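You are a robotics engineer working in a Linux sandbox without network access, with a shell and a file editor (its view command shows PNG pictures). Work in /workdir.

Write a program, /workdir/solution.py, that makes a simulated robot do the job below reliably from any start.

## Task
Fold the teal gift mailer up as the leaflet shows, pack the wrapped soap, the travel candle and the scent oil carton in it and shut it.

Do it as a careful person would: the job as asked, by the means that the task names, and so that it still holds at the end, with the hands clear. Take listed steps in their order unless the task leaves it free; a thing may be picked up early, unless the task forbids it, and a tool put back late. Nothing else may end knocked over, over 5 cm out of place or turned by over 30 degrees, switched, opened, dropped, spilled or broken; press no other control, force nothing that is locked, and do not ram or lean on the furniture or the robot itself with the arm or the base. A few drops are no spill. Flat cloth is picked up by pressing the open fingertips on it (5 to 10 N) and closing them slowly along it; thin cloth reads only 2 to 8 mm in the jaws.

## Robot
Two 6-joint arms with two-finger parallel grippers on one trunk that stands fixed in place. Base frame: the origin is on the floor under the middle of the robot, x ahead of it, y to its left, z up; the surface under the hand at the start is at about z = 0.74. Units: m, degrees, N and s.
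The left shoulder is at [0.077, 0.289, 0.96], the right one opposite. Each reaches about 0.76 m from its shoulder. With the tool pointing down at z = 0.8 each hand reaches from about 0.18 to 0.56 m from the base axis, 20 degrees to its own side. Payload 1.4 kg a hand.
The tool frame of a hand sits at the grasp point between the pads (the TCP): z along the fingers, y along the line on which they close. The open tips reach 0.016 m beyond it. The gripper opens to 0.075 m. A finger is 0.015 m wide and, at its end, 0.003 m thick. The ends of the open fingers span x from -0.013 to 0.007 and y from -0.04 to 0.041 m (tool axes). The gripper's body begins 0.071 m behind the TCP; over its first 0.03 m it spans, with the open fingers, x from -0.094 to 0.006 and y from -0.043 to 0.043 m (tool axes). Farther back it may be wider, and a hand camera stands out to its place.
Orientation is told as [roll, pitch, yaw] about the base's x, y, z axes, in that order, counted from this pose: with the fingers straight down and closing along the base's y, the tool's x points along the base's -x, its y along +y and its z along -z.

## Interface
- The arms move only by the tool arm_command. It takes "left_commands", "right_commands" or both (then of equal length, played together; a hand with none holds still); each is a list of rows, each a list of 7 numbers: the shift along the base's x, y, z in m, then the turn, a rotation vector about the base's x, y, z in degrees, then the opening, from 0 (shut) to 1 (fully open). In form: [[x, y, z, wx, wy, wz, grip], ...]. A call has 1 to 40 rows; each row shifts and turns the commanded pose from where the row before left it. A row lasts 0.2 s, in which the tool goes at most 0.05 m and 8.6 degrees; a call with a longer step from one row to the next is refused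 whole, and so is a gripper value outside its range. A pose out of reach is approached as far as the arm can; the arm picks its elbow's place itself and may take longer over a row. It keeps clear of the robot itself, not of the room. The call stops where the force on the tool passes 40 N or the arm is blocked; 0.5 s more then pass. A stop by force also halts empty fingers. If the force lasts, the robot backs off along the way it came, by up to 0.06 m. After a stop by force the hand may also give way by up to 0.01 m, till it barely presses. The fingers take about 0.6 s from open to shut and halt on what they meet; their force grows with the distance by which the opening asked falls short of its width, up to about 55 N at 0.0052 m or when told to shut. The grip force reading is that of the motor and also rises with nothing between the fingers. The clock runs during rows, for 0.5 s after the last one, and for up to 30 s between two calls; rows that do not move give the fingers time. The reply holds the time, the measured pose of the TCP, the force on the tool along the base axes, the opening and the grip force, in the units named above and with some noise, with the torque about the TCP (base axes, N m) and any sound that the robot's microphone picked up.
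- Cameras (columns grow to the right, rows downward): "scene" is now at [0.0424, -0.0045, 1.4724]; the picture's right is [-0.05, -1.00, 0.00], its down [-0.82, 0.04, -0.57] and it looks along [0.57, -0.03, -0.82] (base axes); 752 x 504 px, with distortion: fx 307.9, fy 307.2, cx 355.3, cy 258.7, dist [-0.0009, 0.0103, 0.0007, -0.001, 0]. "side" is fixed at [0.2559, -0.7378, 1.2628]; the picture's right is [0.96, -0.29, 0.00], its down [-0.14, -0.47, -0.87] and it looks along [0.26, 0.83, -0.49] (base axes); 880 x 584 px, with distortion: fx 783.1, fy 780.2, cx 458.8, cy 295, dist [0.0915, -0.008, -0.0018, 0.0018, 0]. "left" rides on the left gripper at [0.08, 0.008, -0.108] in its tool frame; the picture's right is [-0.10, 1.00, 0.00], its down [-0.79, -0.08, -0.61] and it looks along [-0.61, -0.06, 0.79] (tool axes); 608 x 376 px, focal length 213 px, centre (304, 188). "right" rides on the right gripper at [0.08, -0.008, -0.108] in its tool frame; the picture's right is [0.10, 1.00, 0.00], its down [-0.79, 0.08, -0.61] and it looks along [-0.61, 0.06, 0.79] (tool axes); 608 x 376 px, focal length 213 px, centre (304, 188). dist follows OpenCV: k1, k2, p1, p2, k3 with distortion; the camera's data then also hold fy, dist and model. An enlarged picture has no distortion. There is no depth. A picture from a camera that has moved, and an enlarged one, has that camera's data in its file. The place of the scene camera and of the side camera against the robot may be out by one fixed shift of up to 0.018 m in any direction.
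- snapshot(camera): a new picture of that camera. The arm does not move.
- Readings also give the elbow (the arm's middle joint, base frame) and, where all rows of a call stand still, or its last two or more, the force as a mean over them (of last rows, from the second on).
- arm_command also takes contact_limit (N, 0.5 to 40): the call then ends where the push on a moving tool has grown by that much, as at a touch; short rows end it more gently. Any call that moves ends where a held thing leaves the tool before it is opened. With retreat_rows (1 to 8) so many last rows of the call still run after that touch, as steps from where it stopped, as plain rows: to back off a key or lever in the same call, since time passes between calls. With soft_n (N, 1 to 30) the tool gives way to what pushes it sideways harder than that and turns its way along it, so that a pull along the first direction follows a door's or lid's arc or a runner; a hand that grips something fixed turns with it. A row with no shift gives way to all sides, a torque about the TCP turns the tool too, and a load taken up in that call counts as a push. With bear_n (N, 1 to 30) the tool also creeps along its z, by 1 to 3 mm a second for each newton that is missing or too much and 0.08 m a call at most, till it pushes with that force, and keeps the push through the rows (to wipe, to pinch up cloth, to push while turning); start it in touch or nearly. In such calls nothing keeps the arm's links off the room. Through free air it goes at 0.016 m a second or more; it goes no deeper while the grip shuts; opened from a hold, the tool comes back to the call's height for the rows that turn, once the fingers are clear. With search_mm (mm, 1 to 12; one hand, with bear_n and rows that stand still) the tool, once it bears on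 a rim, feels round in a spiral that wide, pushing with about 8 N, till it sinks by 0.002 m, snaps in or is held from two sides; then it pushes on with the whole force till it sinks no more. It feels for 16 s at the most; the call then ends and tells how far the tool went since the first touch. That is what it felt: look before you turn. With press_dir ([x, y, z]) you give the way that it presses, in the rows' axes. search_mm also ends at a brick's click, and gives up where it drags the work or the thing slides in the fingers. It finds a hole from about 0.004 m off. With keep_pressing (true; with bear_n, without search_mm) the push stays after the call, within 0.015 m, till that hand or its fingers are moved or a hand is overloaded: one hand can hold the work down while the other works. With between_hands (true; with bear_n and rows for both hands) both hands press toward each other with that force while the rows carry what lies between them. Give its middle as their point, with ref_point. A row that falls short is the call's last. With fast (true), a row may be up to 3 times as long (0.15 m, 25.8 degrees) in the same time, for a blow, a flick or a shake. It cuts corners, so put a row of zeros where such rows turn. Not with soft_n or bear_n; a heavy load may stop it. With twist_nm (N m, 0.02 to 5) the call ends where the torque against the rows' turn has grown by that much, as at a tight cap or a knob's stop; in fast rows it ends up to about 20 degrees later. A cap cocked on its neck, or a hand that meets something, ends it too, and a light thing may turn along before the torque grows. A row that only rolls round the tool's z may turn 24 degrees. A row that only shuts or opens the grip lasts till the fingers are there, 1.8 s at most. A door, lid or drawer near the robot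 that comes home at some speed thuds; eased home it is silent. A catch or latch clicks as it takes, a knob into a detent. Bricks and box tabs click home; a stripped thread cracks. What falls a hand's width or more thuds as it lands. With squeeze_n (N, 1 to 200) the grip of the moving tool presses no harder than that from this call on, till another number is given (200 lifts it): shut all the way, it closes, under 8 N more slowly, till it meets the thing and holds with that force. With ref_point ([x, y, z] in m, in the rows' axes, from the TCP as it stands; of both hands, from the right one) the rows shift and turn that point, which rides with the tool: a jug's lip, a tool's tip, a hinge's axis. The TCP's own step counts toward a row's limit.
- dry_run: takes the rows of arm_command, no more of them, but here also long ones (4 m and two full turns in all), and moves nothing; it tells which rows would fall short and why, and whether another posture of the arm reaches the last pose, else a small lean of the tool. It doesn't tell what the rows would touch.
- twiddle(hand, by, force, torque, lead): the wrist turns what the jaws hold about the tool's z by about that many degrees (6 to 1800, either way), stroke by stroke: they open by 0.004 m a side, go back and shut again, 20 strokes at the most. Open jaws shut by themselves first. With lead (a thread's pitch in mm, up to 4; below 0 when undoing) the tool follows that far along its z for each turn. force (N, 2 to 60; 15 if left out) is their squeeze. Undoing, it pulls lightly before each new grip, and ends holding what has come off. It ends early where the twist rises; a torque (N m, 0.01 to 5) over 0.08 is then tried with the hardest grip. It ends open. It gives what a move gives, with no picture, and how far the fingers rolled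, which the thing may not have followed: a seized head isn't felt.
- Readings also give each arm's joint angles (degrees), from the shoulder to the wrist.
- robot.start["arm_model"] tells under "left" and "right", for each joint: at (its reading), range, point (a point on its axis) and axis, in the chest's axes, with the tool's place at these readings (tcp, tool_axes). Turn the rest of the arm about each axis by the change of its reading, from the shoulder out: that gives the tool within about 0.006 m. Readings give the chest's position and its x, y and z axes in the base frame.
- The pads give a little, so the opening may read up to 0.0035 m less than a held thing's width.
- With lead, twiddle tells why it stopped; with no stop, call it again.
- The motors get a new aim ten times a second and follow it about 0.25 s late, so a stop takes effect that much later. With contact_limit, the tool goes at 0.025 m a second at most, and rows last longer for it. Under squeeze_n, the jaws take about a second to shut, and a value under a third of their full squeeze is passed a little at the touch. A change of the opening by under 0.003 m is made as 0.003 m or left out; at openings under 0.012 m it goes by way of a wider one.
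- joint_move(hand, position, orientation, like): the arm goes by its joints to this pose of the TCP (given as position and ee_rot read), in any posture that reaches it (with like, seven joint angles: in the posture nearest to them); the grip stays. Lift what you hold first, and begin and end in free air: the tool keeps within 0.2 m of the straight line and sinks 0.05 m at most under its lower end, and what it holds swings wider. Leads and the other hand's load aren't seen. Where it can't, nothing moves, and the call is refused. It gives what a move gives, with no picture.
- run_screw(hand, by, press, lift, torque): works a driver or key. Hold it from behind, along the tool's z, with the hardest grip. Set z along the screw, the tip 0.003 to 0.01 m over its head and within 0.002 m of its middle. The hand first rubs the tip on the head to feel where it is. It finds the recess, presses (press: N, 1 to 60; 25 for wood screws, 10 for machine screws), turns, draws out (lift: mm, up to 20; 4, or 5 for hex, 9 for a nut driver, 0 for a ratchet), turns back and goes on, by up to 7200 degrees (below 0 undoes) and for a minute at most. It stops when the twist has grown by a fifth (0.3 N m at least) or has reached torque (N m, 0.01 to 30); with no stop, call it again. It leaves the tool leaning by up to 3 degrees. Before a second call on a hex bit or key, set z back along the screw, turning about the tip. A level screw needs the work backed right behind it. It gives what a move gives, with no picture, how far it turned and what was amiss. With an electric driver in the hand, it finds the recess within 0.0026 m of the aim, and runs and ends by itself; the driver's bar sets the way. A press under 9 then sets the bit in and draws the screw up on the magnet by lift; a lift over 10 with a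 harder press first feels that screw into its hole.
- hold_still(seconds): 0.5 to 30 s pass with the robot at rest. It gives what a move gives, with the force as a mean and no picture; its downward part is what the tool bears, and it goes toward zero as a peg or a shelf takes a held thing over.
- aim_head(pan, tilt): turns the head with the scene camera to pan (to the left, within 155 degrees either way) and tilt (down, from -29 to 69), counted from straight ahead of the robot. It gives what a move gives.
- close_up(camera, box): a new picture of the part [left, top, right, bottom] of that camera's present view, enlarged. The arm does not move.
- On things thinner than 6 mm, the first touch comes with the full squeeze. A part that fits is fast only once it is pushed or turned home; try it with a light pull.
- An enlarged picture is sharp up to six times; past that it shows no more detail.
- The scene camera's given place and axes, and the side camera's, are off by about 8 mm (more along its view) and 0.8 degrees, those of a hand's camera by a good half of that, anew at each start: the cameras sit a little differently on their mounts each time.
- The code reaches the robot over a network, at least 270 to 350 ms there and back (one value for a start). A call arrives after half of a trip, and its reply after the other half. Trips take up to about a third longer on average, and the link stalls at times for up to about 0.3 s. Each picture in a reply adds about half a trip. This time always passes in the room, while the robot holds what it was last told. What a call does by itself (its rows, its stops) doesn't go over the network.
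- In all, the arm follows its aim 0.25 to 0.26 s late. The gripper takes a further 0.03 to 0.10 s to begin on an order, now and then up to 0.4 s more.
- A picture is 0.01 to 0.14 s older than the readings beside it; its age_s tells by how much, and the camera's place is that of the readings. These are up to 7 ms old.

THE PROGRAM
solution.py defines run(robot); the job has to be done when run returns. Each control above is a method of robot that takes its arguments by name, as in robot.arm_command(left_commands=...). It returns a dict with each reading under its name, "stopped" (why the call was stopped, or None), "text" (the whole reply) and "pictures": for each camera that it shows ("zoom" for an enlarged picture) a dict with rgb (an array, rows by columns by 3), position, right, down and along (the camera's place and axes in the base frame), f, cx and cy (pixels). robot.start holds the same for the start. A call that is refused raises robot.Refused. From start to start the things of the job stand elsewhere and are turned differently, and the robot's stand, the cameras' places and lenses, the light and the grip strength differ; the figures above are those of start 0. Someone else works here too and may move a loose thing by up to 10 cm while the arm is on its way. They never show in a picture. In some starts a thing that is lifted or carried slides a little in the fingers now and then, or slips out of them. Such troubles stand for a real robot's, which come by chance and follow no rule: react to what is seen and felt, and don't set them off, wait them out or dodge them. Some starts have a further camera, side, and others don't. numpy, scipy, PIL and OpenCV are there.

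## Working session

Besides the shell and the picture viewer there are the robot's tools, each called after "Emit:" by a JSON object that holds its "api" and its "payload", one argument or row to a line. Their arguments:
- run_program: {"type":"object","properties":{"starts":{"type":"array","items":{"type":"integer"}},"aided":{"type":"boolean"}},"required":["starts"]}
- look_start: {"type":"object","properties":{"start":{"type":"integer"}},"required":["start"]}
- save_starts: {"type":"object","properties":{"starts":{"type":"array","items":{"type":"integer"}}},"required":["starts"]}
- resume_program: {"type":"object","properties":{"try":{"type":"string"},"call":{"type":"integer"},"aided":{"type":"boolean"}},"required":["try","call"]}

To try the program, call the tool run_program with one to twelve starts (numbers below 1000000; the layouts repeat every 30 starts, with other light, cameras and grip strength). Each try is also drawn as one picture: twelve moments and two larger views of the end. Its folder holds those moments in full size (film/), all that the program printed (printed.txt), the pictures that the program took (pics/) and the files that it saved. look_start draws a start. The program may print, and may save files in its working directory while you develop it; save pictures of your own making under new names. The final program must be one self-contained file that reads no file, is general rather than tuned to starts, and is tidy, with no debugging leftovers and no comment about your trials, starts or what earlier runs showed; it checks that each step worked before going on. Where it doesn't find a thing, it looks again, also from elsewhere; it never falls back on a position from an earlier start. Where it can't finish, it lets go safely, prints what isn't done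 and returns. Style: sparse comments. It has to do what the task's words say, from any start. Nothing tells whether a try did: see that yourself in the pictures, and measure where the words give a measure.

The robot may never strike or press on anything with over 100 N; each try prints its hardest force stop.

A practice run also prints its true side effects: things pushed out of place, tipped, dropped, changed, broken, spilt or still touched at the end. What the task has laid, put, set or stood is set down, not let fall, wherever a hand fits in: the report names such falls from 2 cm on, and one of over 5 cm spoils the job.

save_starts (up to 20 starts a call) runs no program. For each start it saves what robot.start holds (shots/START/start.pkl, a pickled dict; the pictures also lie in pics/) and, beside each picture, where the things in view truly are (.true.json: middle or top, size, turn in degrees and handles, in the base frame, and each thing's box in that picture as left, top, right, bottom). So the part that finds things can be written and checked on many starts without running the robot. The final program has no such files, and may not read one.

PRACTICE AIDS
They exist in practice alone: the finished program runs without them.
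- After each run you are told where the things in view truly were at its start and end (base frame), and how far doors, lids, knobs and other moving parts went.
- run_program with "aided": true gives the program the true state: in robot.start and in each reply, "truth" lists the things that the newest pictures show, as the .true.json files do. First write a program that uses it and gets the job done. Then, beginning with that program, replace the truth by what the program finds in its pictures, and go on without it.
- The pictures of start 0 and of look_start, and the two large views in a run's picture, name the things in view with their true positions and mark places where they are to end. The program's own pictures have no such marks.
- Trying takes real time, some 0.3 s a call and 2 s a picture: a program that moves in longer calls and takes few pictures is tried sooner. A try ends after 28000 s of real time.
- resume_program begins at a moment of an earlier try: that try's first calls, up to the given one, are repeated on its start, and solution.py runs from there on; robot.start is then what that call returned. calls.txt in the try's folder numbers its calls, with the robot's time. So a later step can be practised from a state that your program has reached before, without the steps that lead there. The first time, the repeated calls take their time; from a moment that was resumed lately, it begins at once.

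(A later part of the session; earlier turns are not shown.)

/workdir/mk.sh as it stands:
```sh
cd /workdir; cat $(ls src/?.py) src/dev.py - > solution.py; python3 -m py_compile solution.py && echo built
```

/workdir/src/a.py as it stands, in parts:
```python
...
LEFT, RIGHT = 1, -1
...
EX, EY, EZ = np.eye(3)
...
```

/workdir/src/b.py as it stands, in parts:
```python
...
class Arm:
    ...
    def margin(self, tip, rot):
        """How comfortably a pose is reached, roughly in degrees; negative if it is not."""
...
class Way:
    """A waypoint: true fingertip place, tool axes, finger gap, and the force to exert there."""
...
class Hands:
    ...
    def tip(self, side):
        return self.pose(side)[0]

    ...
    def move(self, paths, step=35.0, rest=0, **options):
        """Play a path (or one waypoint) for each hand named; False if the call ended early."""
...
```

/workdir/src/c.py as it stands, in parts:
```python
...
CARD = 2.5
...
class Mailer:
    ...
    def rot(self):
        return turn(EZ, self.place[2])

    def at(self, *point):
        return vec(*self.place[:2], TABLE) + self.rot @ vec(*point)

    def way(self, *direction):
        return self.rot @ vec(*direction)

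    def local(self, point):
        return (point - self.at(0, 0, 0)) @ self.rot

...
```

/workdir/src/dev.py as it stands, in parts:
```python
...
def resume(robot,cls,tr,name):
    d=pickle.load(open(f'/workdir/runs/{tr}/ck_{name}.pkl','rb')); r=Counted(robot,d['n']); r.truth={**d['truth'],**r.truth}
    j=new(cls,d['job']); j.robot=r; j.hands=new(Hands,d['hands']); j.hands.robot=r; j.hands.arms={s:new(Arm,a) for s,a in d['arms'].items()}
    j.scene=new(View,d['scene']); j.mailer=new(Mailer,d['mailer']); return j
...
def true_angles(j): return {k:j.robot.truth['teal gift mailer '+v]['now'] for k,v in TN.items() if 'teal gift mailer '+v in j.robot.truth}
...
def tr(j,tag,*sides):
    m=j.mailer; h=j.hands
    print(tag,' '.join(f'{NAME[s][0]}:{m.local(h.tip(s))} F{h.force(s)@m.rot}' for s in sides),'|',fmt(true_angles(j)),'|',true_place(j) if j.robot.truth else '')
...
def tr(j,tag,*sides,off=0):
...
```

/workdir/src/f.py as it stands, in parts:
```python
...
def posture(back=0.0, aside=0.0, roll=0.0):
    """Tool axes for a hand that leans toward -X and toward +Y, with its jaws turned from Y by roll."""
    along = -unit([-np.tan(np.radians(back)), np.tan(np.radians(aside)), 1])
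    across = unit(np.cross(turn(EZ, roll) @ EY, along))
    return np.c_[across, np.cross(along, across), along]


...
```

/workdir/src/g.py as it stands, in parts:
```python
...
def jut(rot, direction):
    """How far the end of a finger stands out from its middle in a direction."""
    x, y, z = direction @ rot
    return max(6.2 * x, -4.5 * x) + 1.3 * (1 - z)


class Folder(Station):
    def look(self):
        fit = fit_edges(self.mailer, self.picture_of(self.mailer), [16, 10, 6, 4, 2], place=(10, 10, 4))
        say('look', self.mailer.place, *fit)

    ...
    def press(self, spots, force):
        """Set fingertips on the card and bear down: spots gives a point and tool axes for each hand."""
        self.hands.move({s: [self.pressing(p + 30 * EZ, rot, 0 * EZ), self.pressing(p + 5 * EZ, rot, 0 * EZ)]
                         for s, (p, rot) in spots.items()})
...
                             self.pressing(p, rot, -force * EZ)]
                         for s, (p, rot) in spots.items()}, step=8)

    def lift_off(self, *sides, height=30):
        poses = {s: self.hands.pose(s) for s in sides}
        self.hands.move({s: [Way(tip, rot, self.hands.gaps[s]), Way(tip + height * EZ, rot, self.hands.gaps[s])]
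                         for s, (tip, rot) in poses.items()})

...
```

```bash
cd /workdir; cat src/c.py src/d.py
```

```text
# ---------------------------------------------------------------- the mailer

CARD = 2.5


class Panel:
    """A rigid piece of the blank. Its outline is given flat, and it folds up about its crease."""

    def __init__(self, parent, crease, outward, outline, creased, holes=()):
        self.parent = parent
        self.crease = vec(*crease, CARD / 2)
        self.outward = vec(*outward, 0)
        self.axis = np.cross(self.outward, EZ)
        outline = np.array(outline, float)
        hull = cv2.convexHull(outline.astype('float32'))[:, 0].astype(float)
        sides = np.roll(hull, -1, 0) - hull
        self.normals = sides[:, ::-1] * [1, -1] / np.linalg.norm(sides, axis=1)[:, None]
        self.limits = (self.normals * hull).sum(1)
        self.outline = np.c_[outline, np.full(len(outline), CARD / 2)]
        marks = []
        for loop, sign in [(outline, 1)] + [(np.array(h, float), -1) for h in holes]:
            sign *= np.sign(cv2.contourArea(loop.astype('float32'), True))
            for i, (a, b) in enumerate(zip(loop, np.roll(loop, -1, 0))):
                length = np.linalg.norm(b - a)
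                normal = sign * (b - a)[::-1] * [1, -1] / length
                count = int(length / 5) if length > 6 else 0
                cut = loop is not outline or i not in creased
                marks += [[*(a + (b - a) * (k + 0.5) / count), CARD / 2, *normal, 0, cut] for k in range(count)]
        self.marks = np.array(marks).reshape(-1, 7)


def both_halves(half):
    return half + [(x, -y) for x, y in half[::-1]]


def make_panels():
    slots = [[(a * 17, b * 84.7), (a * 39.7, b * 84.7), (a * 39.7, b * 89.4), (a * 17, b * 89.4)]
             for a in (1, -1) for b in (1, -1)]
    panels = {
        'base': Panel(None, (0, 0), (1, 0), both_halves([(-54.1, 93.3), (54.1, 93.3)]), range(4), slots),
        'front': Panel('base', (-54.1, 0), (-1, 0), both_halves(
            [(-54.1, 91.1), (-108.7, 91.1), (-108.7, 10.8), (-103.3, 9.4), (-98.6, 3.5)]), (0, 8, 9)),
        'back': Panel('base', (54.1, 0), (1, 0), both_halves([(54.1, 91.1), (109.3, 91.1)]), range(4)),
        'lid': Panel('back', (108.7, 0), (1, 0), both_halves([(108.7, 83), (213.5, 83)]), range(4)),
        'tuck': Panel('lid', (212.3, 0), (1, 0), both_halves(
            [(212.3, 77.6), (239, 77.6), (248, 75.8), (255.3, 71), (260, 63.7), (261.8, 55)]), (11,))}
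    ear = [(57.3, 89.8), (57.3, 136.3), (61, 140.2), (91.2, 140.2), (105.3, 115), (107, 89.8)]
    for side in SIDES:
        for name, parent, crease, outline, creased in (
                ('front ear', 'front', 89.8, [(-x, y) for x, y in ear], (5,)),
                ('back ear', 'back', 89.8, ear, (5,)),
                ('outer', 'base', 93.3, [(55.3, 93.3), (55.3, 149.5), (-55.3, 149.5), (-55.3, 93.3)], (1, 3)),
                ('top', ('outer', side), 148.2, [(51, 148.2), (51, 156.3), (-51, 156.3), (-51, 148.2)], (1, 3)),
                ('inner', ('top', side), 155.1, [
                    (51, 155.1), (48.4, 208.8), (38.5, 208.8), (17.5, 208.8), (-17.5, 208.8), (-38.5, 208.8),
                    (-48.4, 208.8), (-51, 155.1)], (2, 4, 7)),
                ('wing', 'lid', 81.7, [
                    (111.3, 81.7), (112.5, 90), (116, 97), (121.5, 104.5), (130, 112.5), (141.5, 120),
                    (155.3, 128.3), (190.6, 128.3), (206.7, 81.7)], (8,))):
            panels[name, side] = Panel(
                parent, (0, side * crease), (0, side), [(x, side * y) for x, y in outline], creased)
    return panels


PANELS = make_panels()


class Mailer:
    """Where the mailer lies (x, y, heading) and how far each crease is folded."""

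    def __init__(self, place, angles=None):
        self.place = np.array(place, float)
        self.angles = dict(angles or {name: 0.0 for name in PANELS})

    def folded(self, changes):
        return Mailer(self.place, {**self.angles, **changes})

    @property
    def rot(self):
        return turn(EZ, self.place[2])

    def at(self, *point):
        return vec(*self.place[:2], TABLE) + self.rot @ vec(*point)

    def way(self, *direction):
        return self.rot @ vec(*direction)

    def local(self, point):
        return (point - self.at(0, 0, 0)) @ self.rot

    def frames(self):
        """For each panel, the rotation and shift that take its flat outline into the room."""
        frames = {'base': (self.rot, self.at(0, 0, 0))}
        for name, panel in PANELS.items():
            if panel.parent:
                rot, shift = frames[panel.parent]
                fold = turn(panel.axis, self.angles[name])
                frames[name] = rot @ fold, shift + rot @ (panel.crease - fold @ panel.crease)
        return frames


def carried_by(name):
    """A panel and all that hangs on it."""
    return [name] + [n for child, p in PANELS.items() if p.parent == name for n in carried_by(child)]


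# ---------------------------------------------------------------- pictures


class View:
    """A picture with its camera."""

    def __init__(self, picture):
        self.rgb = picture['rgb'].astype('float32')
        self.rot = Rotation.from_matrix(np.c_[picture['right'], picture['down'], picture['along']]).as_matrix()
        self.eye = 1e3 * np.array(picture['position'])
        self.f, self.centre = picture['f'], vec(picture['cx'], picture['cy'])
        self.size = vec(*self.rgb.shape[1::-1])
        red, green, blue = cv2.GaussianBlur(self.rgb, (0, 0), 0.8).transpose(2, 0, 1)
        self.teal = ((green + blue) / 2 - red > 0.2 * green + 3) & (green > 0.8 * blue)
        wood = (red > green) & (green > 1.1 * blue) & (red > np.percentile(red, 70))
        # This mix of colours is zero both on the table and on the card's dark cut edges.
        self.card = green - red * (np.median(green[wood] / red[wood]) if wood.sum() > 100 else 0.82)

    def project(self, points):
        seen = (points - self.eye) @ self.rot
        return self.centre + self.f * seen[..., :2] / np.maximum(seen[..., 2:], 1e-3)

    def shows(self, pixels, border=3):
        return ((pixels > border) & (pixels < self.size - 1 - border)).all(-1)

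    def from_above(self, height, low, high, cell):
        """The picture as a map of a level plane: rows run along x, columns along y."""
        x, y = np.meshgrid(np.arange(low[0], high[0], cell), np.arange(low[1], high[1], cell), indexing='ij')
        return self.project(np.stack([x, y, np.full(x.shape, height)], -1)).astype('float32')


def sample(image, pixels, order=1):
    return map_coordinates(image, [pixels[..., 1], pixels[..., 0]], order=order, mode='nearest')


def first_hits(frames, eye, points):
    """For the rays from the eye through the points: how far along (1 at the point) each panel is met."""
    hits = np.full((len(PANELS), len(points)), np.inf)
    for row, (name, panel) in zip(hits, PANELS.items()):
        rot, shift = frames[name]
        origin, rays = (eye - shift) @ rot, (points - eye) @ rot
        share = (CARD / 2 - origin[2]) / np.where(abs(rays[:, 2]) < 1e-9, 1e-9, rays[:, 2])
        inside = ((origin[:2] + share[:, None] * rays[:, :2]) @ panel.normals.T < panel.limits).all(1)
        row[inside & (share > 0)] = share[inside & (share > 0)]
    return hits


def outline_marks(mailer, view, names=PANELS):
    """Points on those panel edges that should show, with the direction off the card in the picture."""
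    frames, order = mailer.frames(), list(PANELS)
    points, outs, faces, cuts, owners = [], [], [], [], []
    for name in names:
        (rot, shift), marks = frames[name], PANELS[name].marks
        middle = marks[:, :3] @ rot.T + shift
        face = np.sign((view.eye - middle) @ rot[:, 2])[:, None] * rot[:, 2]
        points.append(middle + face * CARD / 2)
        outs.append(marks[:, 3:6] @ rot.T)
        faces.append(face)
        cuts.append(marks[:, 6] > 0)
        owners.append(np.full(len(marks), order.index(name)))
    points, outs, faces, cuts, owners = map(np.concatenate, (points, outs, faces, cuts, owners))
    pixels = view.project(points)
    along = view.project(points + 0.1 * np.cross(faces, outs)) - pixels
    normals = along[:, ::-1] * [1, -1] / (np.linalg.norm(along, axis=1)[:, None] + 1e-12)
    spread = ((view.project(points + 0.1 * outs) - pixels) * normals).sum(1) * 10
    normals *= np.sign(spread)[:, None]
    rim = ((view.project(points - CARD * faces) - pixels) * normals).sum(1)
    depth = (points - view.eye) @ view.rot[:, 2]
    hidden = first_hits(frames, view.eye, points)
    hidden[owners, np.arange(len(points))] = np.inf
    beyond = points + np.c_[normals, np.zeros(len(points))] @ view.rot.T * np.maximum(2.5, 2 * depth / view.f)[:, None]
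    bare = np.isinf(first_hits(frames, view.eye, beyond)).all(0)
    keep = (view.shows(pixels) & (depth > 30) & (hidden.min(0) > 1 - 1 / np.maximum(depth, 1))
            & (abs(spread) * depth / view.f > 0.12) & (bare | cuts & (rim > 0.6)))
    return points[keep], pixels[keep], normals[keep], owners[keep]


def edge_strength(view, pixels, normals, offsets):
    """How sharply the card ends at each offset (in pixels, half a pixel apart) from each mark."""
    steps = np.arange(offsets[0] - 1.5, offsets[-1] + 1.1, 0.5)
    places = pixels[:, None] + steps[:, None] * normals[:, None]
    card = sample(view.card, places)
    return (card[:, 1:-4] - card[:, 5:]) / (abs(card[:, :-5]) + 15) * sample(view.teal, places[:, :-5], 0), card


def match_edges(view, pixels, normals, reach):
    """For each mark, how far off the card's edge is found, and whether it is found at all."""
    offsets = np.arange(-reach - 0.5, reach + 0.6, 0.5)
    strength, card = edge_strength(view, pixels, normals, offsets)
    drop = (card[:, 1:-4] - card[:, 5:]) * (strength > 0.1)
    best = np.argmax(drop * np.exp(-0.4 * (offsets / reach) ** 2), 1)
    found = (best > 0) & (best < len(offsets) - 1)
    rows, best = np.arange(len(best)), np.clip(best, 1, len(offsets) - 2)
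    a, b, c = (drop[rows, best + k] for k in (-1, 0, 1))
    fine = np.clip(0.5 * (a - c) / np.minimum(a - 2 * b + c, -1e-6), -1, 1)
    return offsets[best] + 0.5 * fine, found & (strength[rows, best] > 0.14)


def fit_edges(mailer, view, reaches, camera=None, place=None, creases=None):
    """Draw the model onto the card's edges. The arguments give the leeway of the camera (degrees, mm),
    of the mailer's place and of the creases. Returns the share and the number of marks that fit."""
    creases, order = creases or {}, list(PANELS)
    leeway = np.r_[np.repeat(camera or (), 3), place or (), list(creases.values())]
    moved = np.zeros(len(leeway))
    for reach in reaches:
        points, pixels, normals, owners = outline_marks(mailer, view)
        if len(points) < 10:
            return 0.0, 0
        misses, found = match_edges(view, pixels, normals, reach)
        seen = (points - view.eye) @ view.rot
        pull = np.c_[normals, -(normals * seen[:, :2]).sum(1) / seen[:, 2]] * view.f / seen[:, 2:] @ view.rot.T
        columns, frames = [], mailer.frames()
        if camera:
            columns += [*-np.radians(np.cross(points - view.eye, pull)).T, *-pull.T]
        if place:
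            columns += [*pull.T[:2], np.radians(np.cross(points - mailer.at(0, 0, 0), pull)[:, 2])]
        for name in creases:
            (rot, shift), panel = frames[name], PANELS[name]
            lever = np.cross(points - (rot @ panel.crease + shift), pull) @ rot @ panel.axis
            columns.append(np.radians(lever) * np.isin(owners, [order.index(n) for n in carried_by(name)]))
        jacobian, step = np.array(columns).T, np.zeros(len(leeway))
        prior = (max(0.7, reach / 3) / leeway) ** 2
        for _ in range(5):
            weights = found / (1 + ((misses - jacobian @ step) / max(0.6, reach / 5)) ** 2)
            step = np.linalg.solve(jacobian.T @ (jacobian * weights[:, None]) + np.diag(prior),
                                   jacobian.T @ (weights * misses) - prior * moved)
        good = found & (abs(misses - jacobian @ step) < 1.2)
        moved += step
        if camera:
            view.rot, view.eye, step = from_rotvec(step[:3]) @ view.rot, view.eye + step[3:6], step[6:]
        if place:
            mailer.place, step = mailer.place + step[:3], step[3:]
        for name, change in zip(creases, step):
            mailer.angles[name] += change
    return good.mean(), int(good.sum())


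def find_blank(view):
    """The flat blank's rough place, and how well its shape fits there."""
    cell, low = 5, vec(-100, -600)
    grid = view.from_above(TABLE, low, (1100, 900), cell)
    teal = cv2.remap(view.teal.astype('float32'), grid, None, cv2.INTER_LINEAR)
    best = (-1, None)
    for heading in range(-180, 180, 4):
        shape = np.zeros((121, 121), 'uint8')
        for panel in PANELS.values():
            corners = (panel.outline @ turn(EZ, heading).T)[:, 1::-1] / cell + 60
            cv2.fillPoly(shape, [np.round(corners * 16).astype('int32')], 1, shift=4)
        weights = ((2.0 * shape - cv2.dilate(shape, np.ones((9, 9)))) / shape.sum()).astype('float32')
        _, score, _, (column, row) = cv2.minMaxLoc(cv2.matchTemplate(teal, weights, cv2.TM_CCORR))
        best = max(best, (score, (*(low + cell * (vec(row, column) + 60)), heading)))
    return Mailer(best[1]), best[0]


def slide_onto_card(mailer, view, reach=60):
    """Turn a camera that is some degrees out till the model roughly covers the card in its picture."""
    shape = np.zeros(view.teal.shape, 'uint8')
    for name, (rot, shift) in mailer.frames().items():
        corners = PANELS[name].outline @ rot.T + shift
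        if ((corners - view.eye) @ view.rot[:, 2]).min() > 15:
            cv2.fillPoly(shape, [np.round(view.project(corners)).astype('int32')], 1)
    lit = view.rgb.max(2) > 0.4 * np.percentile(view.rgb, 80)
    evidence = np.pad(np.where(view.teal, 1, -1.0 * lit).astype('float32'), reach)
    spot = cv2.minMaxLoc(cv2.matchTemplate(evidence, shape.astype('float32') - 0.5, cv2.TM_CCORR))[3]
    right, down = np.degrees((vec(*spot) - reach) / view.f)
    view.rot = view.rot @ from_rotvec([down, -right, 0])


def find_fingertip(rgb, pixel, reach=26):
    """The top of the dark finger whose tip is expected near this pixel."""
    left, top = np.round(pixel - reach).astype(int)
    patch = cv2.resize(rgb[top:top + 2 * reach + 12, left:left + 2 * reach].max(2), None, fx=4, fy=4)
    dark = patch < (np.percentile(patch[-40:], 8) + np.median(patch[:40])) / 2
    count, labels, stats, _ = cv2.connectedComponentsWithStats(dark.astype('uint8'))
    if count < 2:
        return None
    rows, columns = np.nonzero(labels == 1 + np.argmax(stats[1:, 4]))
    near = rows < rows.min() + 6
    if rows.min() == 0 or np.ptp(columns[near]) > 40:
        return None
    return vec(left, top) + (vec(columns[near].mean(), rows.min() - 0.5) + 0.5) / 4 - 0.5
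```

```bash
cd /workdir; cat src/e.py src/f.py src/g.py src/dev.py
```

```text
# ---------------------------------------------------------------- calibration

FINGER_CORNER = vec(6.5, 2.0, 16) - TIP  # the corner of a finger that its camera sees uppermost


class Sighting:
    """One picture of the flat blank from a hand, with the arm's readings."""

    def __init__(self, picture, q, reading, gap):
        self.view, self.q, self.gap = View(picture), q, gap
        tip, rot = reading
        self.lens = rot.T @ self.view.rot, (self.view.eye - tip) @ rot

    def mount(self, arm):
        return self.lens[0] @ from_rotvec(arm.lens_turn), self.lens[1] + arm.lens_shift

    def expected(self, arm):
        (tip, rot, _, _), (lens_rot, lens_at) = arm.true(self.q), self.mount(arm)
        return rot @ lens_rot, tip + rot @ lens_at

    def fingertip(self, arm, sign):
        lens_rot, lens_at = self.mount(arm)
        seen = (FINGER_CORNER * [1, sign, 1] + sign * self.gap / 2 * EY - lens_at) @ lens_rot
        return self.view.centre + self.view.f * seen[:2] / seen[2]

    def misfit(self, arm):
        rot, eye = self.expected(arm)
        tip_in_camera = -self.lens[1] @ self.lens[0]
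        return np.r_[to_rotvec(self.view.rot @ rot.T) / 0.15,
                     (self.view.eye - eye + (self.view.rot - rot) @ tip_in_camera) / 0.7]


def fit_arm(arm, sightings, fingertips=()):
    """Joint offsets, base shift and camera mount that explain the pictures. Returns the misfit of each."""
    leeway = np.r_[1.5, 0.7, 0.7, 3, 3, 3, [15] * 3, [0.5] * 3, [5] * 3]

    def misfits(x):
        arm.offsets, arm.shift, arm.lens_turn, arm.lens_shift = np.split(x * leeway, [6, 9, 12])
        return np.concatenate([s.misfit(arm) for s in sightings] + [x] + [
            (s.fingertip(arm, sign) - pixel) / 0.3 for s, sign, pixel in fingertips])

    x = np.r_[arm.offsets, arm.shift, arm.lens_turn, arm.lens_shift] / leeway
    for tolerance in (1e3, 10, 3, 3):
        errors = misfits(x)
        jacobian = np.array([(misfits(x + 1e-4 * e) - errors) / 1e-4 for e in np.eye(len(x))]).T
        weights = (1 + (errors / tolerance) ** 2) ** -0.5
        x = x - np.linalg.lstsq(jacobian * weights[:, None], errors * weights, rcond=None)[0]
    misfits(x)
    return [abs(s.misfit(arm)).max() for s in sightings]


def find_fingertips(arm, sightings):
    found = []
    for signs, group in (((0,), [s for s in sightings if s.gap < 3]), (SIDES, [s for s in sightings if s.gap > 70])):
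        if len(group) > 1:
            rgb = np.max([s.view.rgb for s in group], 0)
            found += [(group[0], sign, find_fingertip(rgb, group[0].fingertip(arm, sign))) for sign in signs]
    return [f for f in found if f[2] is not None]


def locate_camera(arm, sighting, mailer, rough):
    """Find the hand's camera against the blank; False if the picture does not tell."""
    view = sighting.view
    view.rot, view.eye = sighting.expected(arm)
    if rough:
        slide_onto_card(mailer, view)
    share, count = fit_edges(mailer, view, [20, 20, 16, 12, 8, 6, 4, 3, 2, 2], camera=(3, 15))
    return share > 0.4 and count > 90


# ---------------------------------------------------------------- looking and moving about

# Where a hand looks at the blank from: along its reach, across it, height; lean back, lean aside, roll.
LOOKOUTS = [(-40, 0, 170, 10, 0, 0), (-60, 60, 110, 35, 25, 50), (20, 40, 70, 10, 35, -70),
            (-110, 0, 80, 42, 0, 0), (-20, -50, 90, 25, -30, -60), (-60, -40, 100, 15, -25, 75),
            (0, 0, 130, 20, 10, 30), (-70, 20, 120, 25, -10, -30)]


def posture(back=0.0, aside=0.0, roll=0.0):
    """Tool axes for a hand that leans toward -X and toward +Y, with its jaws turned from Y by roll."""
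    along = -unit([-np.tan(np.radians(back)), np.tan(np.radians(aside)), 1])
    across = unit(np.cross(turn(EZ, roll) @ EY, along))
    return np.c_[across, np.cross(along, across), along]


class Station:
    """The robot at its table: both hands, the head's camera and what is known of the mailer."""

    def __init__(self, robot):
        self.robot, self.hands = robot, Hands(robot)
        self.mailer = self.scene = None
        self.head_turn, self.head_shift = np.eye(3), np.zeros(3)

    def home(self, side):
        return Way((250, 460 if side == LEFT else -420, 920), DOWN)

    def park(self, *sides):
        self.hands.move({s: self.home(s) for s in sides}, step=45)

    def corrected(self, picture):
        view = View(picture)
        view.rot, view.eye = self.head_turn @ view.rot, view.eye + self.head_shift
        return view

    def enlarge(self, points, border=30):
        """A close-up from the head's camera that takes in these points."""
        pixels, size = self.scene.project(np.array(points)), self.scene.size
        middle = (pixels.max(0) + pixels.min(0)) / 2
        half = size * np.clip(((np.ptp(pixels, axis=0) / 2 + border * self.scene.f / 800) / size).max(), 0.085, 0.5)
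        middle = np.clip(middle, half, size - half)
        box = [int(v) for v in np.r_[middle - half, middle + half]]
        return self.corrected(self.robot.close_up(camera='scene', box=box)['pictures']['zoom'])

    def picture_of(self, mailer, border=30):
        return self.enlarge(np.vstack([PANELS[n].outline @ r.T + t for n, (r, t) in mailer.frames().items()]), border)

    def survey(self):
        """Find the flat blank and set the head's camera right by it."""
        for pan in (6, 30, -20):
            self.hands.note(self.robot.aim_head(pan=pan, tilt=60))
            self.head_turn, self.head_shift = np.eye(3), np.zeros(3)
            self.scene = View(self.robot.snapshot(camera='scene')['pictures']['scene'])
            mailer, score = find_blank(self.scene)
            if score < 0.6:
                continue
            view = self.picture_of(mailer)
            rot, eye = view.rot, view.eye
            fit_edges(mailer, view, [20, 12, 8, 6], place=(20, 20, 5))
            share, count = fit_edges(mailer, view, [8, 5, 3, 2, 2], camera=(1, 10))
            if share > 0.7 and count > 200:
                self.mailer, self.head_turn, self.head_shift = mailer, view.rot @ rot.T, view.eye - eye
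                return
        raise GiveUp('the flat mailer was not found')

    def lookout(self, side, spec, gap):
        arm, (along, across, height, back, aside, roll) = self.hands.arms[side], spec
        out = self.mailer.at(20, 0, 0) - arm.points[0]
        facing = turn(EZ, np.degrees(np.arctan2(out[1], out[0])))
        rot, distance = facing @ posture(back, side * aside, side * roll), np.hypot(*out[:2]) + along
        for _ in range(12):
            tip = vec(*arm.points[0][:2], TABLE) + facing @ vec(distance, side * across, height)
            if arm.margin(tip, rot) > 5:
                return Way(tip, rot, gap)
            distance += 25 * np.sign(430 - distance)
        return None

    def calibrate_arm(self, side):
        """Learn how the arm truly stands from its own camera's pictures of the blank."""
        hands, arm, sightings = self.hands, self.hands.arms[side], []
        for i, spec in enumerate(LOOKOUTS):
            way = self.lookout(side, spec, 0.0 if i % 2 else FULL_GAP)
            if way is None or len(sightings) >= 6:
                continue
            hands.move({side: way}, step=45, rest=3)
            picture = hands.note(self.robot.snapshot(camera=NAME[side]))['pictures'][NAME[side]]
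            hands.trim(side)
            sighting = Sighting(picture, hands.joints(side), hands.reading(side), hands.gap(side))
            if locate_camera(arm, sighting, self.mailer, rough=len(sightings) < 2):
                sightings.append(sighting)
                fit_arm(arm, sightings)
        self.park(side)
        fingertips = find_fingertips(arm, sightings)
        misfits = fit_arm(arm, sightings, fingertips)
        say('calibrated', side, np.round(misfits, 1), len(fingertips), arm.offsets, arm.shift, arm.lens_shift)
        return len(fingertips) > 0 and sum(m < 5 for m in misfits) >= 5

    def calibrate(self):
        self.park(*SIDES)
        for _ in range(3):
            self.survey()
            sound = all(self.calibrate_arm(side) for side in SIDES)
            if sound and fit_edges(self.mailer, self.picture_of(self.mailer), [2], place=(0.1, 0.1, 0.1))[0] > 0.7:
                return
        raise GiveUp('the arms could not be calibrated')


# ---------------------------------------------------------------- handling the card


def jut(rot, direction):
    """How far the end of a finger stands out from its middle in a direction."""
    x, y, z = direction @ rot
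    return max(6.2 * x, -4.5 * x) + 1.3 * (1 - z)


class Folder(Station):
    def look(self):
        fit = fit_edges(self.mailer, self.picture_of(self.mailer), [16, 10, 6, 4, 2], place=(10, 10, 4))
        say('look', self.mailer.place, *fit)

    def pressing(self, point, rot, force):
        return Way(point + jut(rot, -EZ) * EZ, rot, 0, force)

    def press(self, spots, force):
        """Set fingertips on the card and bear down: spots gives a point and tool axes for each hand."""
        self.hands.move({s: [self.pressing(p + 30 * EZ, rot, 0 * EZ), self.pressing(p + 5 * EZ, rot, 0 * EZ)]
                         for s, (p, rot) in spots.items()})
        self.hands.move({s: [self.pressing(p - 2 * EZ, rot, 0 * EZ), self.pressing(p - 2 * EZ, rot, 0 * EZ),
                             self.pressing(p, rot, -force * EZ)]
                         for s, (p, rot) in spots.items()}, step=8)

    def lift_off(self, *sides, height=30):
        poses = {s: self.hands.pose(s) for s in sides}
        self.hands.move({s: [Way(tip, rot, self.hands.gaps[s]), Way(tip + height * EZ, rot, self.hands.gaps[s])]
                         for s, (tip, rot) in poses.items()})

    def drag(self, goal, spots, force=6):
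        """Slide the mailer to a place, with a fingertip of each hand on it."""
        start = self.mailer.place
        self.press({s: (self.mailer.at(*p), rot) for s, (p, rot) in spots.items()}, force)
        paths = {s: [] for s in spots}
        count = int(max(np.linalg.norm((goal - start) * [1, 1, 3]) / 15, 2))
        for share in np.linspace(0, 1, count + 1):
            here, ahead = Mailer(start + share * (goal - start)), Mailer(start + (share + 0.01) * (goal - start))
            for s, (p, rot) in spots.items():
                push = 0.42 * force * unit(ahead.at(*p) - here.at(*p))
                paths[s].append(self.pressing(here.at(*p), rot, push - force * EZ))
        self.hands.move(paths, step=15)
        self.lift_off(*spots)
        self.mailer.place = np.array(goal, float)


# ======== dev harness
import pickle, os, glob, time
np.set_printoptions(suppress=True, precision=1, linewidth=220)
def say(*a): print(*[round(float(x),1) if isinstance(x,(float,np.floating)) else x for x in a])
class Counted:
    def __init__(s,robot,n=0): s._r=robot; s.start=robot.start; s.Refused=robot.Refused; s.n=n; s.truth={t['name']:t for t in robot.start.get('truth',[])}; s.clock=0; s.last={}
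    def __getattr__(s,k):
        f=getattr(s._r,k)
        def g(**kw):
            s.n+=1; r=f(**kw); s.clock=r.get('clock',s.clock); s.last=r
            s.truth.update({t['name']:t for t in r.get('truth',[])})
            odd=[f'{a}: {v}'[:200] for a,v in r.items() if a not in ('stopped','text','clock','chest position','chest axes','head pan, tilt','truth','pictures') and not a.startswith(('left_','right_')) and 'joints allow' not in a and 'stops so far' not in a and not a.startswith('stopped')]
            if (odd or r.get('stopped')) and k not in('dry_run','snapshot','close_up'): print('  !',s.n,k,r.get('stopped'),odd)
            return r
        return g
def plain(o): return {k:v for k,v in vars(o).items() if k not in('robot','hands','arms','scene','mailer','rgb','teal','card')}
def ck(j,name):
    st={k:v for k,v in j.hands.state.items() if k!='pictures'}
    pickle.dump(dict(n=j.robot.n,job=plain(j),hands={**plain(j.hands),'state':st},arms={s:plain(a) for s,a in j.hands.arms.items()},scene=plain(j.scene),mailer=plain(j.mailer),truth=j.robot.truth),open(f'ck_{name}.pkl','wb'))
    print(f'== ck {name} call {j.robot.n} t={j.robot.clock}')
def new(cls,d): o=cls.__new__(cls); vars(o).update(d); return o
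def resume(robot,cls,tr,name):
    d=pickle.load(open(f'/workdir/runs/{tr}/ck_{name}.pkl','rb')); r=Counted(robot,d['n']); r.truth={**d['truth'],**r.truth}
    j=new(cls,d['job']); j.robot=r; j.hands=new(Hands,d['hands']); j.hands.robot=r; j.hands.arms={s:new(Arm,a) for s,a in d['arms'].items()}
    j.scene=new(View,d['scene']); j.mailer=new(Mailer,d['mailer']); return j
TN={'front':'front wall','back':'back wall','lid':'lid','tuck':'tuck flap'}
for _s in SIDES:
    for _a,_b in (('front ear','front ear'),('back ear','back ear'),('outer','outer wall'),('top','wall top'),('inner','inner wall'),('wing','lid wing')): TN[_a,_s]=NAME[_s]+' '+_b
def short(n): return n if isinstance(n,str) else NAME[n[1]][0].upper()+''.join(w[:2] for w in n[0].split())
def true_angles(j): return {k:j.robot.truth['teal gift mailer '+v]['now'] for k,v in TN.items() if 'teal gift mailer '+v in j.robot.truth}
def true_place(j):
    m=j.robot.truth['teal gift mailer']; return vec(1e3*m['centre'][0],1e3*m['centre'][1],m['yaw']+90)
def fmt(a): return ' '.join(f'{short(k)}={v:.0f}' for k,v in a.items() if abs(v)>0.5)
def tr(j,tag,*sides):
    m=j.mailer; h=j.hands
    print(tag,' '.join(f'{NAME[s][0]}:{m.local(h.tip(s))} F{h.force(s)@m.rot}' for s in sides),'|',fmt(true_angles(j)),'|',true_place(j) if j.robot.truth else '')
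from scipy.spatial import cKDTree
def hand_cloud(gap):
    P=[]
    for s in np.r_[0:30:3,30:82:5]:
        x0=np.interp(s,[0,47,70],[-8,-48,-94]); y1=np.interp(s,[0,26,69],[2.2,7,24.5])
        for x in np.linspace(x0,6.5,max(3,int((6.5-x0)/5))):
            for y in (0,y1): P+=[(x,gap/2+y,16-s),(x,-gap/2-y,16-s)]
    for s in (81,98,115):
        for x in np.linspace(-97,7,12):
            for y in np.linspace(-43,43,10): P.append((x,y,16-s))
    for s in range(115,270,12):
        for a in range(0,360,20): P.append((-44+(30 if s<210 else 42)*cos(a),(30 if s<210 else 42)*sin(a),16-s))
    for k in np.linspace(0,1,8): P+=[(7+70*k,y,16-112-25*k) for y in(-10,10)]
    for x in (72,92,112):
        for y in(-24,0,24):
            for s in(120,140,160): P.append((x,y,16-s))
    return np.array(P)-TIP
def cloud(w): return hand_cloud(w.gap)@w.rot.T+w.tip
def hand_gap(a,b): return cKDTree(cloud(a)).query(cloud(b))[0].min()
def panel_gaps(w,m,below=8,smin=0):
    C=cloud(w); C=C[-(C-w.tip)@w.rot[:,2]>=smin]; out={}
    for n,(R,t) in m.frames().items():
        p=PANELS[n]; L=(C-t)@R; d=np.hypot(np.maximum((L[:,:2]@p.normals.T-p.limits).max(1),0),np.maximum(abs(L[:,2]-CARD/2)-CARD/2,0))
        if d.min()<below: out[short(n)]=(round(float(d.min()),1),int(-(C[d.argmin()]-w.tip)@w.rot[:,2]))
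    return out
def now(j,s): return Way(*j.hands.pose(s),j.hands.gap(s))
def tr(j,tag,*sides,off=0):
    m=j.mailer; h=j.hands; hg=hand_gap(*[Way(*h.told[s],h.gaps[s]) for s in SIDES])
    print(tag,' '.join(f'{NAME[s][0]}:{m.local(h.tip(s)+off)} F{h.force(s)@m.rot}' for s in sides),'|',fmt(true_angles(j)),'|',true_place(j) if j.robot.truth else '',f'HANDS {hg:.0f}' if hg<45 else '')
```

```bash
cd /workdir; ls runs pics | head -120; tail -60 solution.py
```

```text
pics:
a.png
all_scene.png
b.png
m.png
rect.png

runs:
003_start0
004_start0
005_start0
006_start0
007_start0
008_start0
009_start0
010_start0
011_start18
012_start18
013_start18
014_start18
015_start18
016_start0
017_start0
017_start1
017_start18
018_start0
018_start6
019_start0
020_start0
021_start0
def resume(robot,cls,tr,name):
    d=pickle.load(open(f'/workdir/runs/{tr}/ck_{name}.pkl','rb')); r=Counted(robot,d['n']); r.truth={**d['truth'],**r.truth}
    j=new(cls,d['job']); j.robot=r; j.hands=new(Hands,d['hands']); j.hands.robot=r; j.hands.arms={s:new(Arm,a) for s,a in d['arms'].items()}
    j.scene=new(View,d['scene']); j.mailer=new(Mailer,d['mailer']); return j
TN={'front':'front wall','back':'back wall','lid':'lid','tuck':'tuck flap'}
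for _s in SIDES:
    for _a,_b in (('front ear','front ear'),('back ear','back ear'),('outer','outer wall'),('top','wall top'),('inner','inner wall'),('wing','lid wing')): TN[_a,_s]=NAME[_s]+' '+_b
def short(n): return n if isinstance(n,str) else NAME[n[1]][0].upper()+''.join(w[:2] for w in n[0].split())
def true_angles(j): return {k:j.robot.truth['teal gift mailer '+v]['now'] for k,v in TN.items() if 'teal gift mailer '+v in j.robot.truth}
def true_place(j):
    m=j.robot.truth['teal gift mailer']; return vec(1e3*m['centre'][0],1e3*m['centre'][1],m['yaw']+90)
def fmt(a): return ' '.join(f'{short(k)}={v:.0f}' for k,v in a.items() if abs(v)>0.5)
def tr(j,tag,*sides):
    m=j.mailer; h=j.hands
    print(tag,' '.join(f'{NAME[s][0]}:{m.local(h.tip(s))} F{h.force(s)@m.rot}' for s in sides),'|',fmt(true_angles(j)),'|',true_place(j) if j.robot.truth else '')
from scipy.spatial import cKDTree
def hand_cloud(gap):
    P=[]
    for s in np.r_[0:30:3,30:82:5]:
        x0=np.interp(s,[0,47,70],[-8,-48,-94]); y1=np.interp(s,[0,26,69],[2.2,7,24.5])
        for x in np.linspace(x0,6.5,max(3,int((6.5-x0)/5))):
            for y in (0,y1): P+=[(x,gap/2+y,16-s),(x,-gap/2-y,16-s)]
    for s in (81,98,115):
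        for x in np.linspace(-97,7,12):
            for y in np.linspace(-43,43,10): P.append((x,y,16-s))
    for s in range(115,270,12):
        for a in range(0,360,20): P.append((-44+(30 if s<210 else 42)*cos(a),(30 if s<210 else 42)*sin(a),16-s))
    for k in np.linspace(0,1,8): P+=[(7+70*k,y,16-112-25*k) for y in(-10,10)]
    for x in (72,92,112):
        for y in(-24,0,24):
            for s in(120,140,160): P.append((x,y,16-s))
    return np.array(P)-TIP
def cloud(w): return hand_cloud(w.gap)@w.rot.T+w.tip
def hand_gap(a,b): return cKDTree(cloud(a)).query(cloud(b))[0].min()
def panel_gaps(w,m,below=8,smin=0):
    C=cloud(w); C=C[-(C-w.tip)@w.rot[:,2]>=smin]; out={}
    for n,(R,t) in m.frames().items():
        p=PANELS[n]; L=(C-t)@R; d=np.hypot(np.maximum((L[:,:2]@p.normals.T-p.limits).max(1),0),np.maximum(abs(L[:,2]-CARD/2)-CARD/2,0))
        if d.min()<below: out[short(n)]=(round(float(d.min()),1),int(-(C[d.argmin()]-w.tip)@w.rot[:,2]))
    return out
def now(j,s): return Way(*j.hands.pose(s),j.hands.gap(s))
def tr(j,tag,*sides,off=0):
    m=j.mailer; h=j.hands; hg=hand_gap(*[Way(*h.told[s],h.gaps[s]) for s in SIDES])
    print(tag,' '.join(f'{NAME[s][0]}:{m.local(h.tip(s)+off)} F{h.force(s)@m.rot}' for s in sides),'|',fmt(true_angles(j)),'|',true_place(j) if j.robot.truth else '',f'HANDS {hg:.0f}' if hg<45 else '')
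def run(robot):
    j=resume(robot,Folder,'019_start0','held'); h=j.hands; m=j.mailer
    j.lift_off(RIGHT); j.press({RIGHT:(m.at(25,-45,CARD),m.rot@posture(5,-40,90))},24); tr(j,'hold',RIGHT)
    for (b,a,r,gap,F,st) in ((10,20,-100,0,3,2),(10,20,-80,0,3,2),(20,20,-80,0,3,2),(10,20,-80,30,3,2),(20,20,-80,30,3,2),(0,20,-80,0,3,2)):
        R=m.rot@posture(b,a,r); low=np.sign(-R[2,1])*R[:,1]*(gap/2+1)*(gap>0)
        X=-108.7-jut(R,m.way(1,0,0))
        W=lambda x,z,f:Way(m.at(X+x,60,z)+jut(R,-EZ)*EZ-low,R,gap,m.way(*f)); off=low-jut(R,-EZ)*EZ-m.way(X,0,0)
        print('---',b,a,r,gap,F,st,'margin',round(h.arms[LEFT].margin(W(0,0,(0,0,0)).tip,R)),X)
        h.move({LEFT:[W(-2,25,(0,0,0)),W(-2,4,(0,0,0))]},rest=2); e=m.local(h.tip(LEFT)+off)[0]+2
        h.move({LEFT:W(-2-e,-2,(0,0,0))},step=3,rest=1); tr(j,'land',LEFT,off=off)
        if not h.move({LEFT:W(-1,0,(F,0,-2))},step=3,rest=1): break
        tr(j,'push',LEFT,off=off)
        h.move({LEFT:W(0,0,(F,0,0))},step=st,rest=1); tr(j,'unload',LEFT,off=off)
        h.move({LEFT:W(0,2,(F,0,1))},step=st); tr(j,'up2',LEFT,off=off)
        h.move({LEFT:W(0,6,(F,0,2))},step=st); tr(j,'up6',LEFT,off=off)
        h.move({LEFT:W(-12,25,(0,0,0))})
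```

View /workdir/start0/pics/000_side.png

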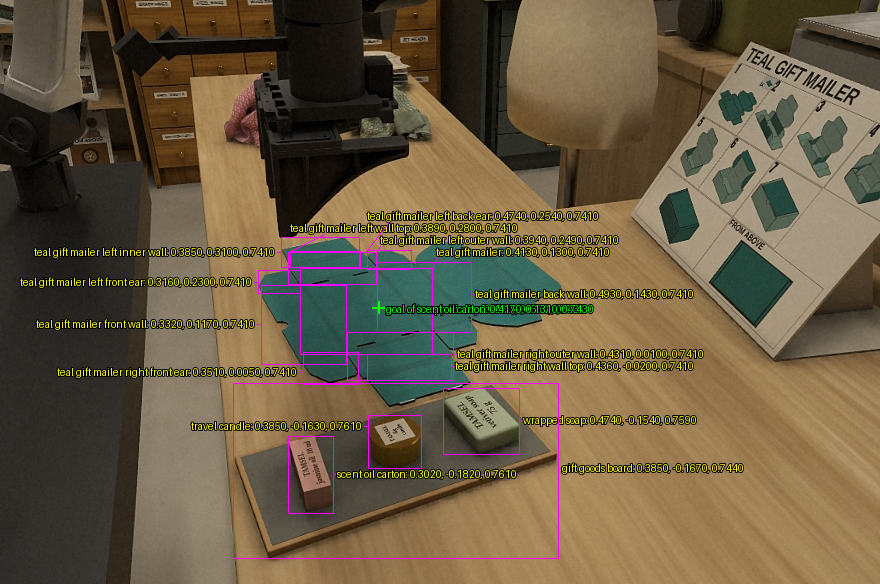

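View /workdir/start0/pics/000_scene.png

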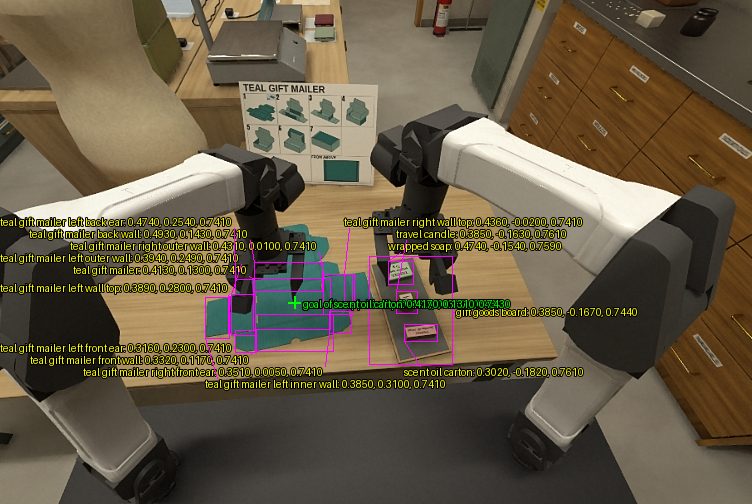

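```bash
cd /workdir; sh mk.sh <<'E'
def run(robot):
    j=resume(robot,Folder,'019_start0','held'); h=j.hands; m=j.mailer
    j.lift_off(RIGHT); j.press({RIGHT:(m.at(25,-45,CARD),m.rot@posture(5,-40,90))},24); tr(j,'hold',RIGHT)
    for (b,a,r,gap,F,fast) in ((20,20,-80,0,3,0),(20,20,-80,30,3,0),(10,20,-80,0,4,0),(20,20,-80,0,4,1),(20,20,-80,30,4,1),(30,20,-80,30,4,1)):
        R=m.rot@posture(b,a,r); low=np.sign(-R[2,1])*R[:,1]*(gap/2+1)*(gap>0)
        X=-108.7-jut(R,m.way(1,0,0))
        W=lambda x,z,f:Way(m.at(X+x,60,z)+jut(R,-EZ)*EZ-low,R,gap,m.way(*f)); off=low-jut(R,-EZ)*EZ-m.way(X,0,0)
        print('---',b,a,r,gap,F,fast,'margin',round(h.arms[LEFT].margin(W(0,0,(0,0,0)).tip,R)),X)
        h.move({LEFT:[W(-2,25,(0,0,0)),W(-2,4,(0,0,0))]},rest=2); e=m.local(h.tip(LEFT)+off)[0]+2
        h.move({LEFT:W(-2-e,-2,(0,0,0))},step=3,rest=1); tr(j,'land',LEFT,off=off)
        if not h.move({LEFT:W(-1,0,(F,0,-2))},step=3,rest=1): break
        tr(j,'push',LEFT,off=off)
        if fast: h.move({LEFT:W(8,25,(F,0,3))},step=100,fast=True)
        else: h.move({LEFT:W(8,25,(F,0,3))},step=49)
        tr(j,'up',LEFT,off=off)
        h.move({LEFT:W(-22,35,(0,0,0))}); tr(j,'off',LEFT,off=off)
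        if true_angles(j)['front']>3: break
        j.look(); m=j.mailer
E
```

```text
built
```

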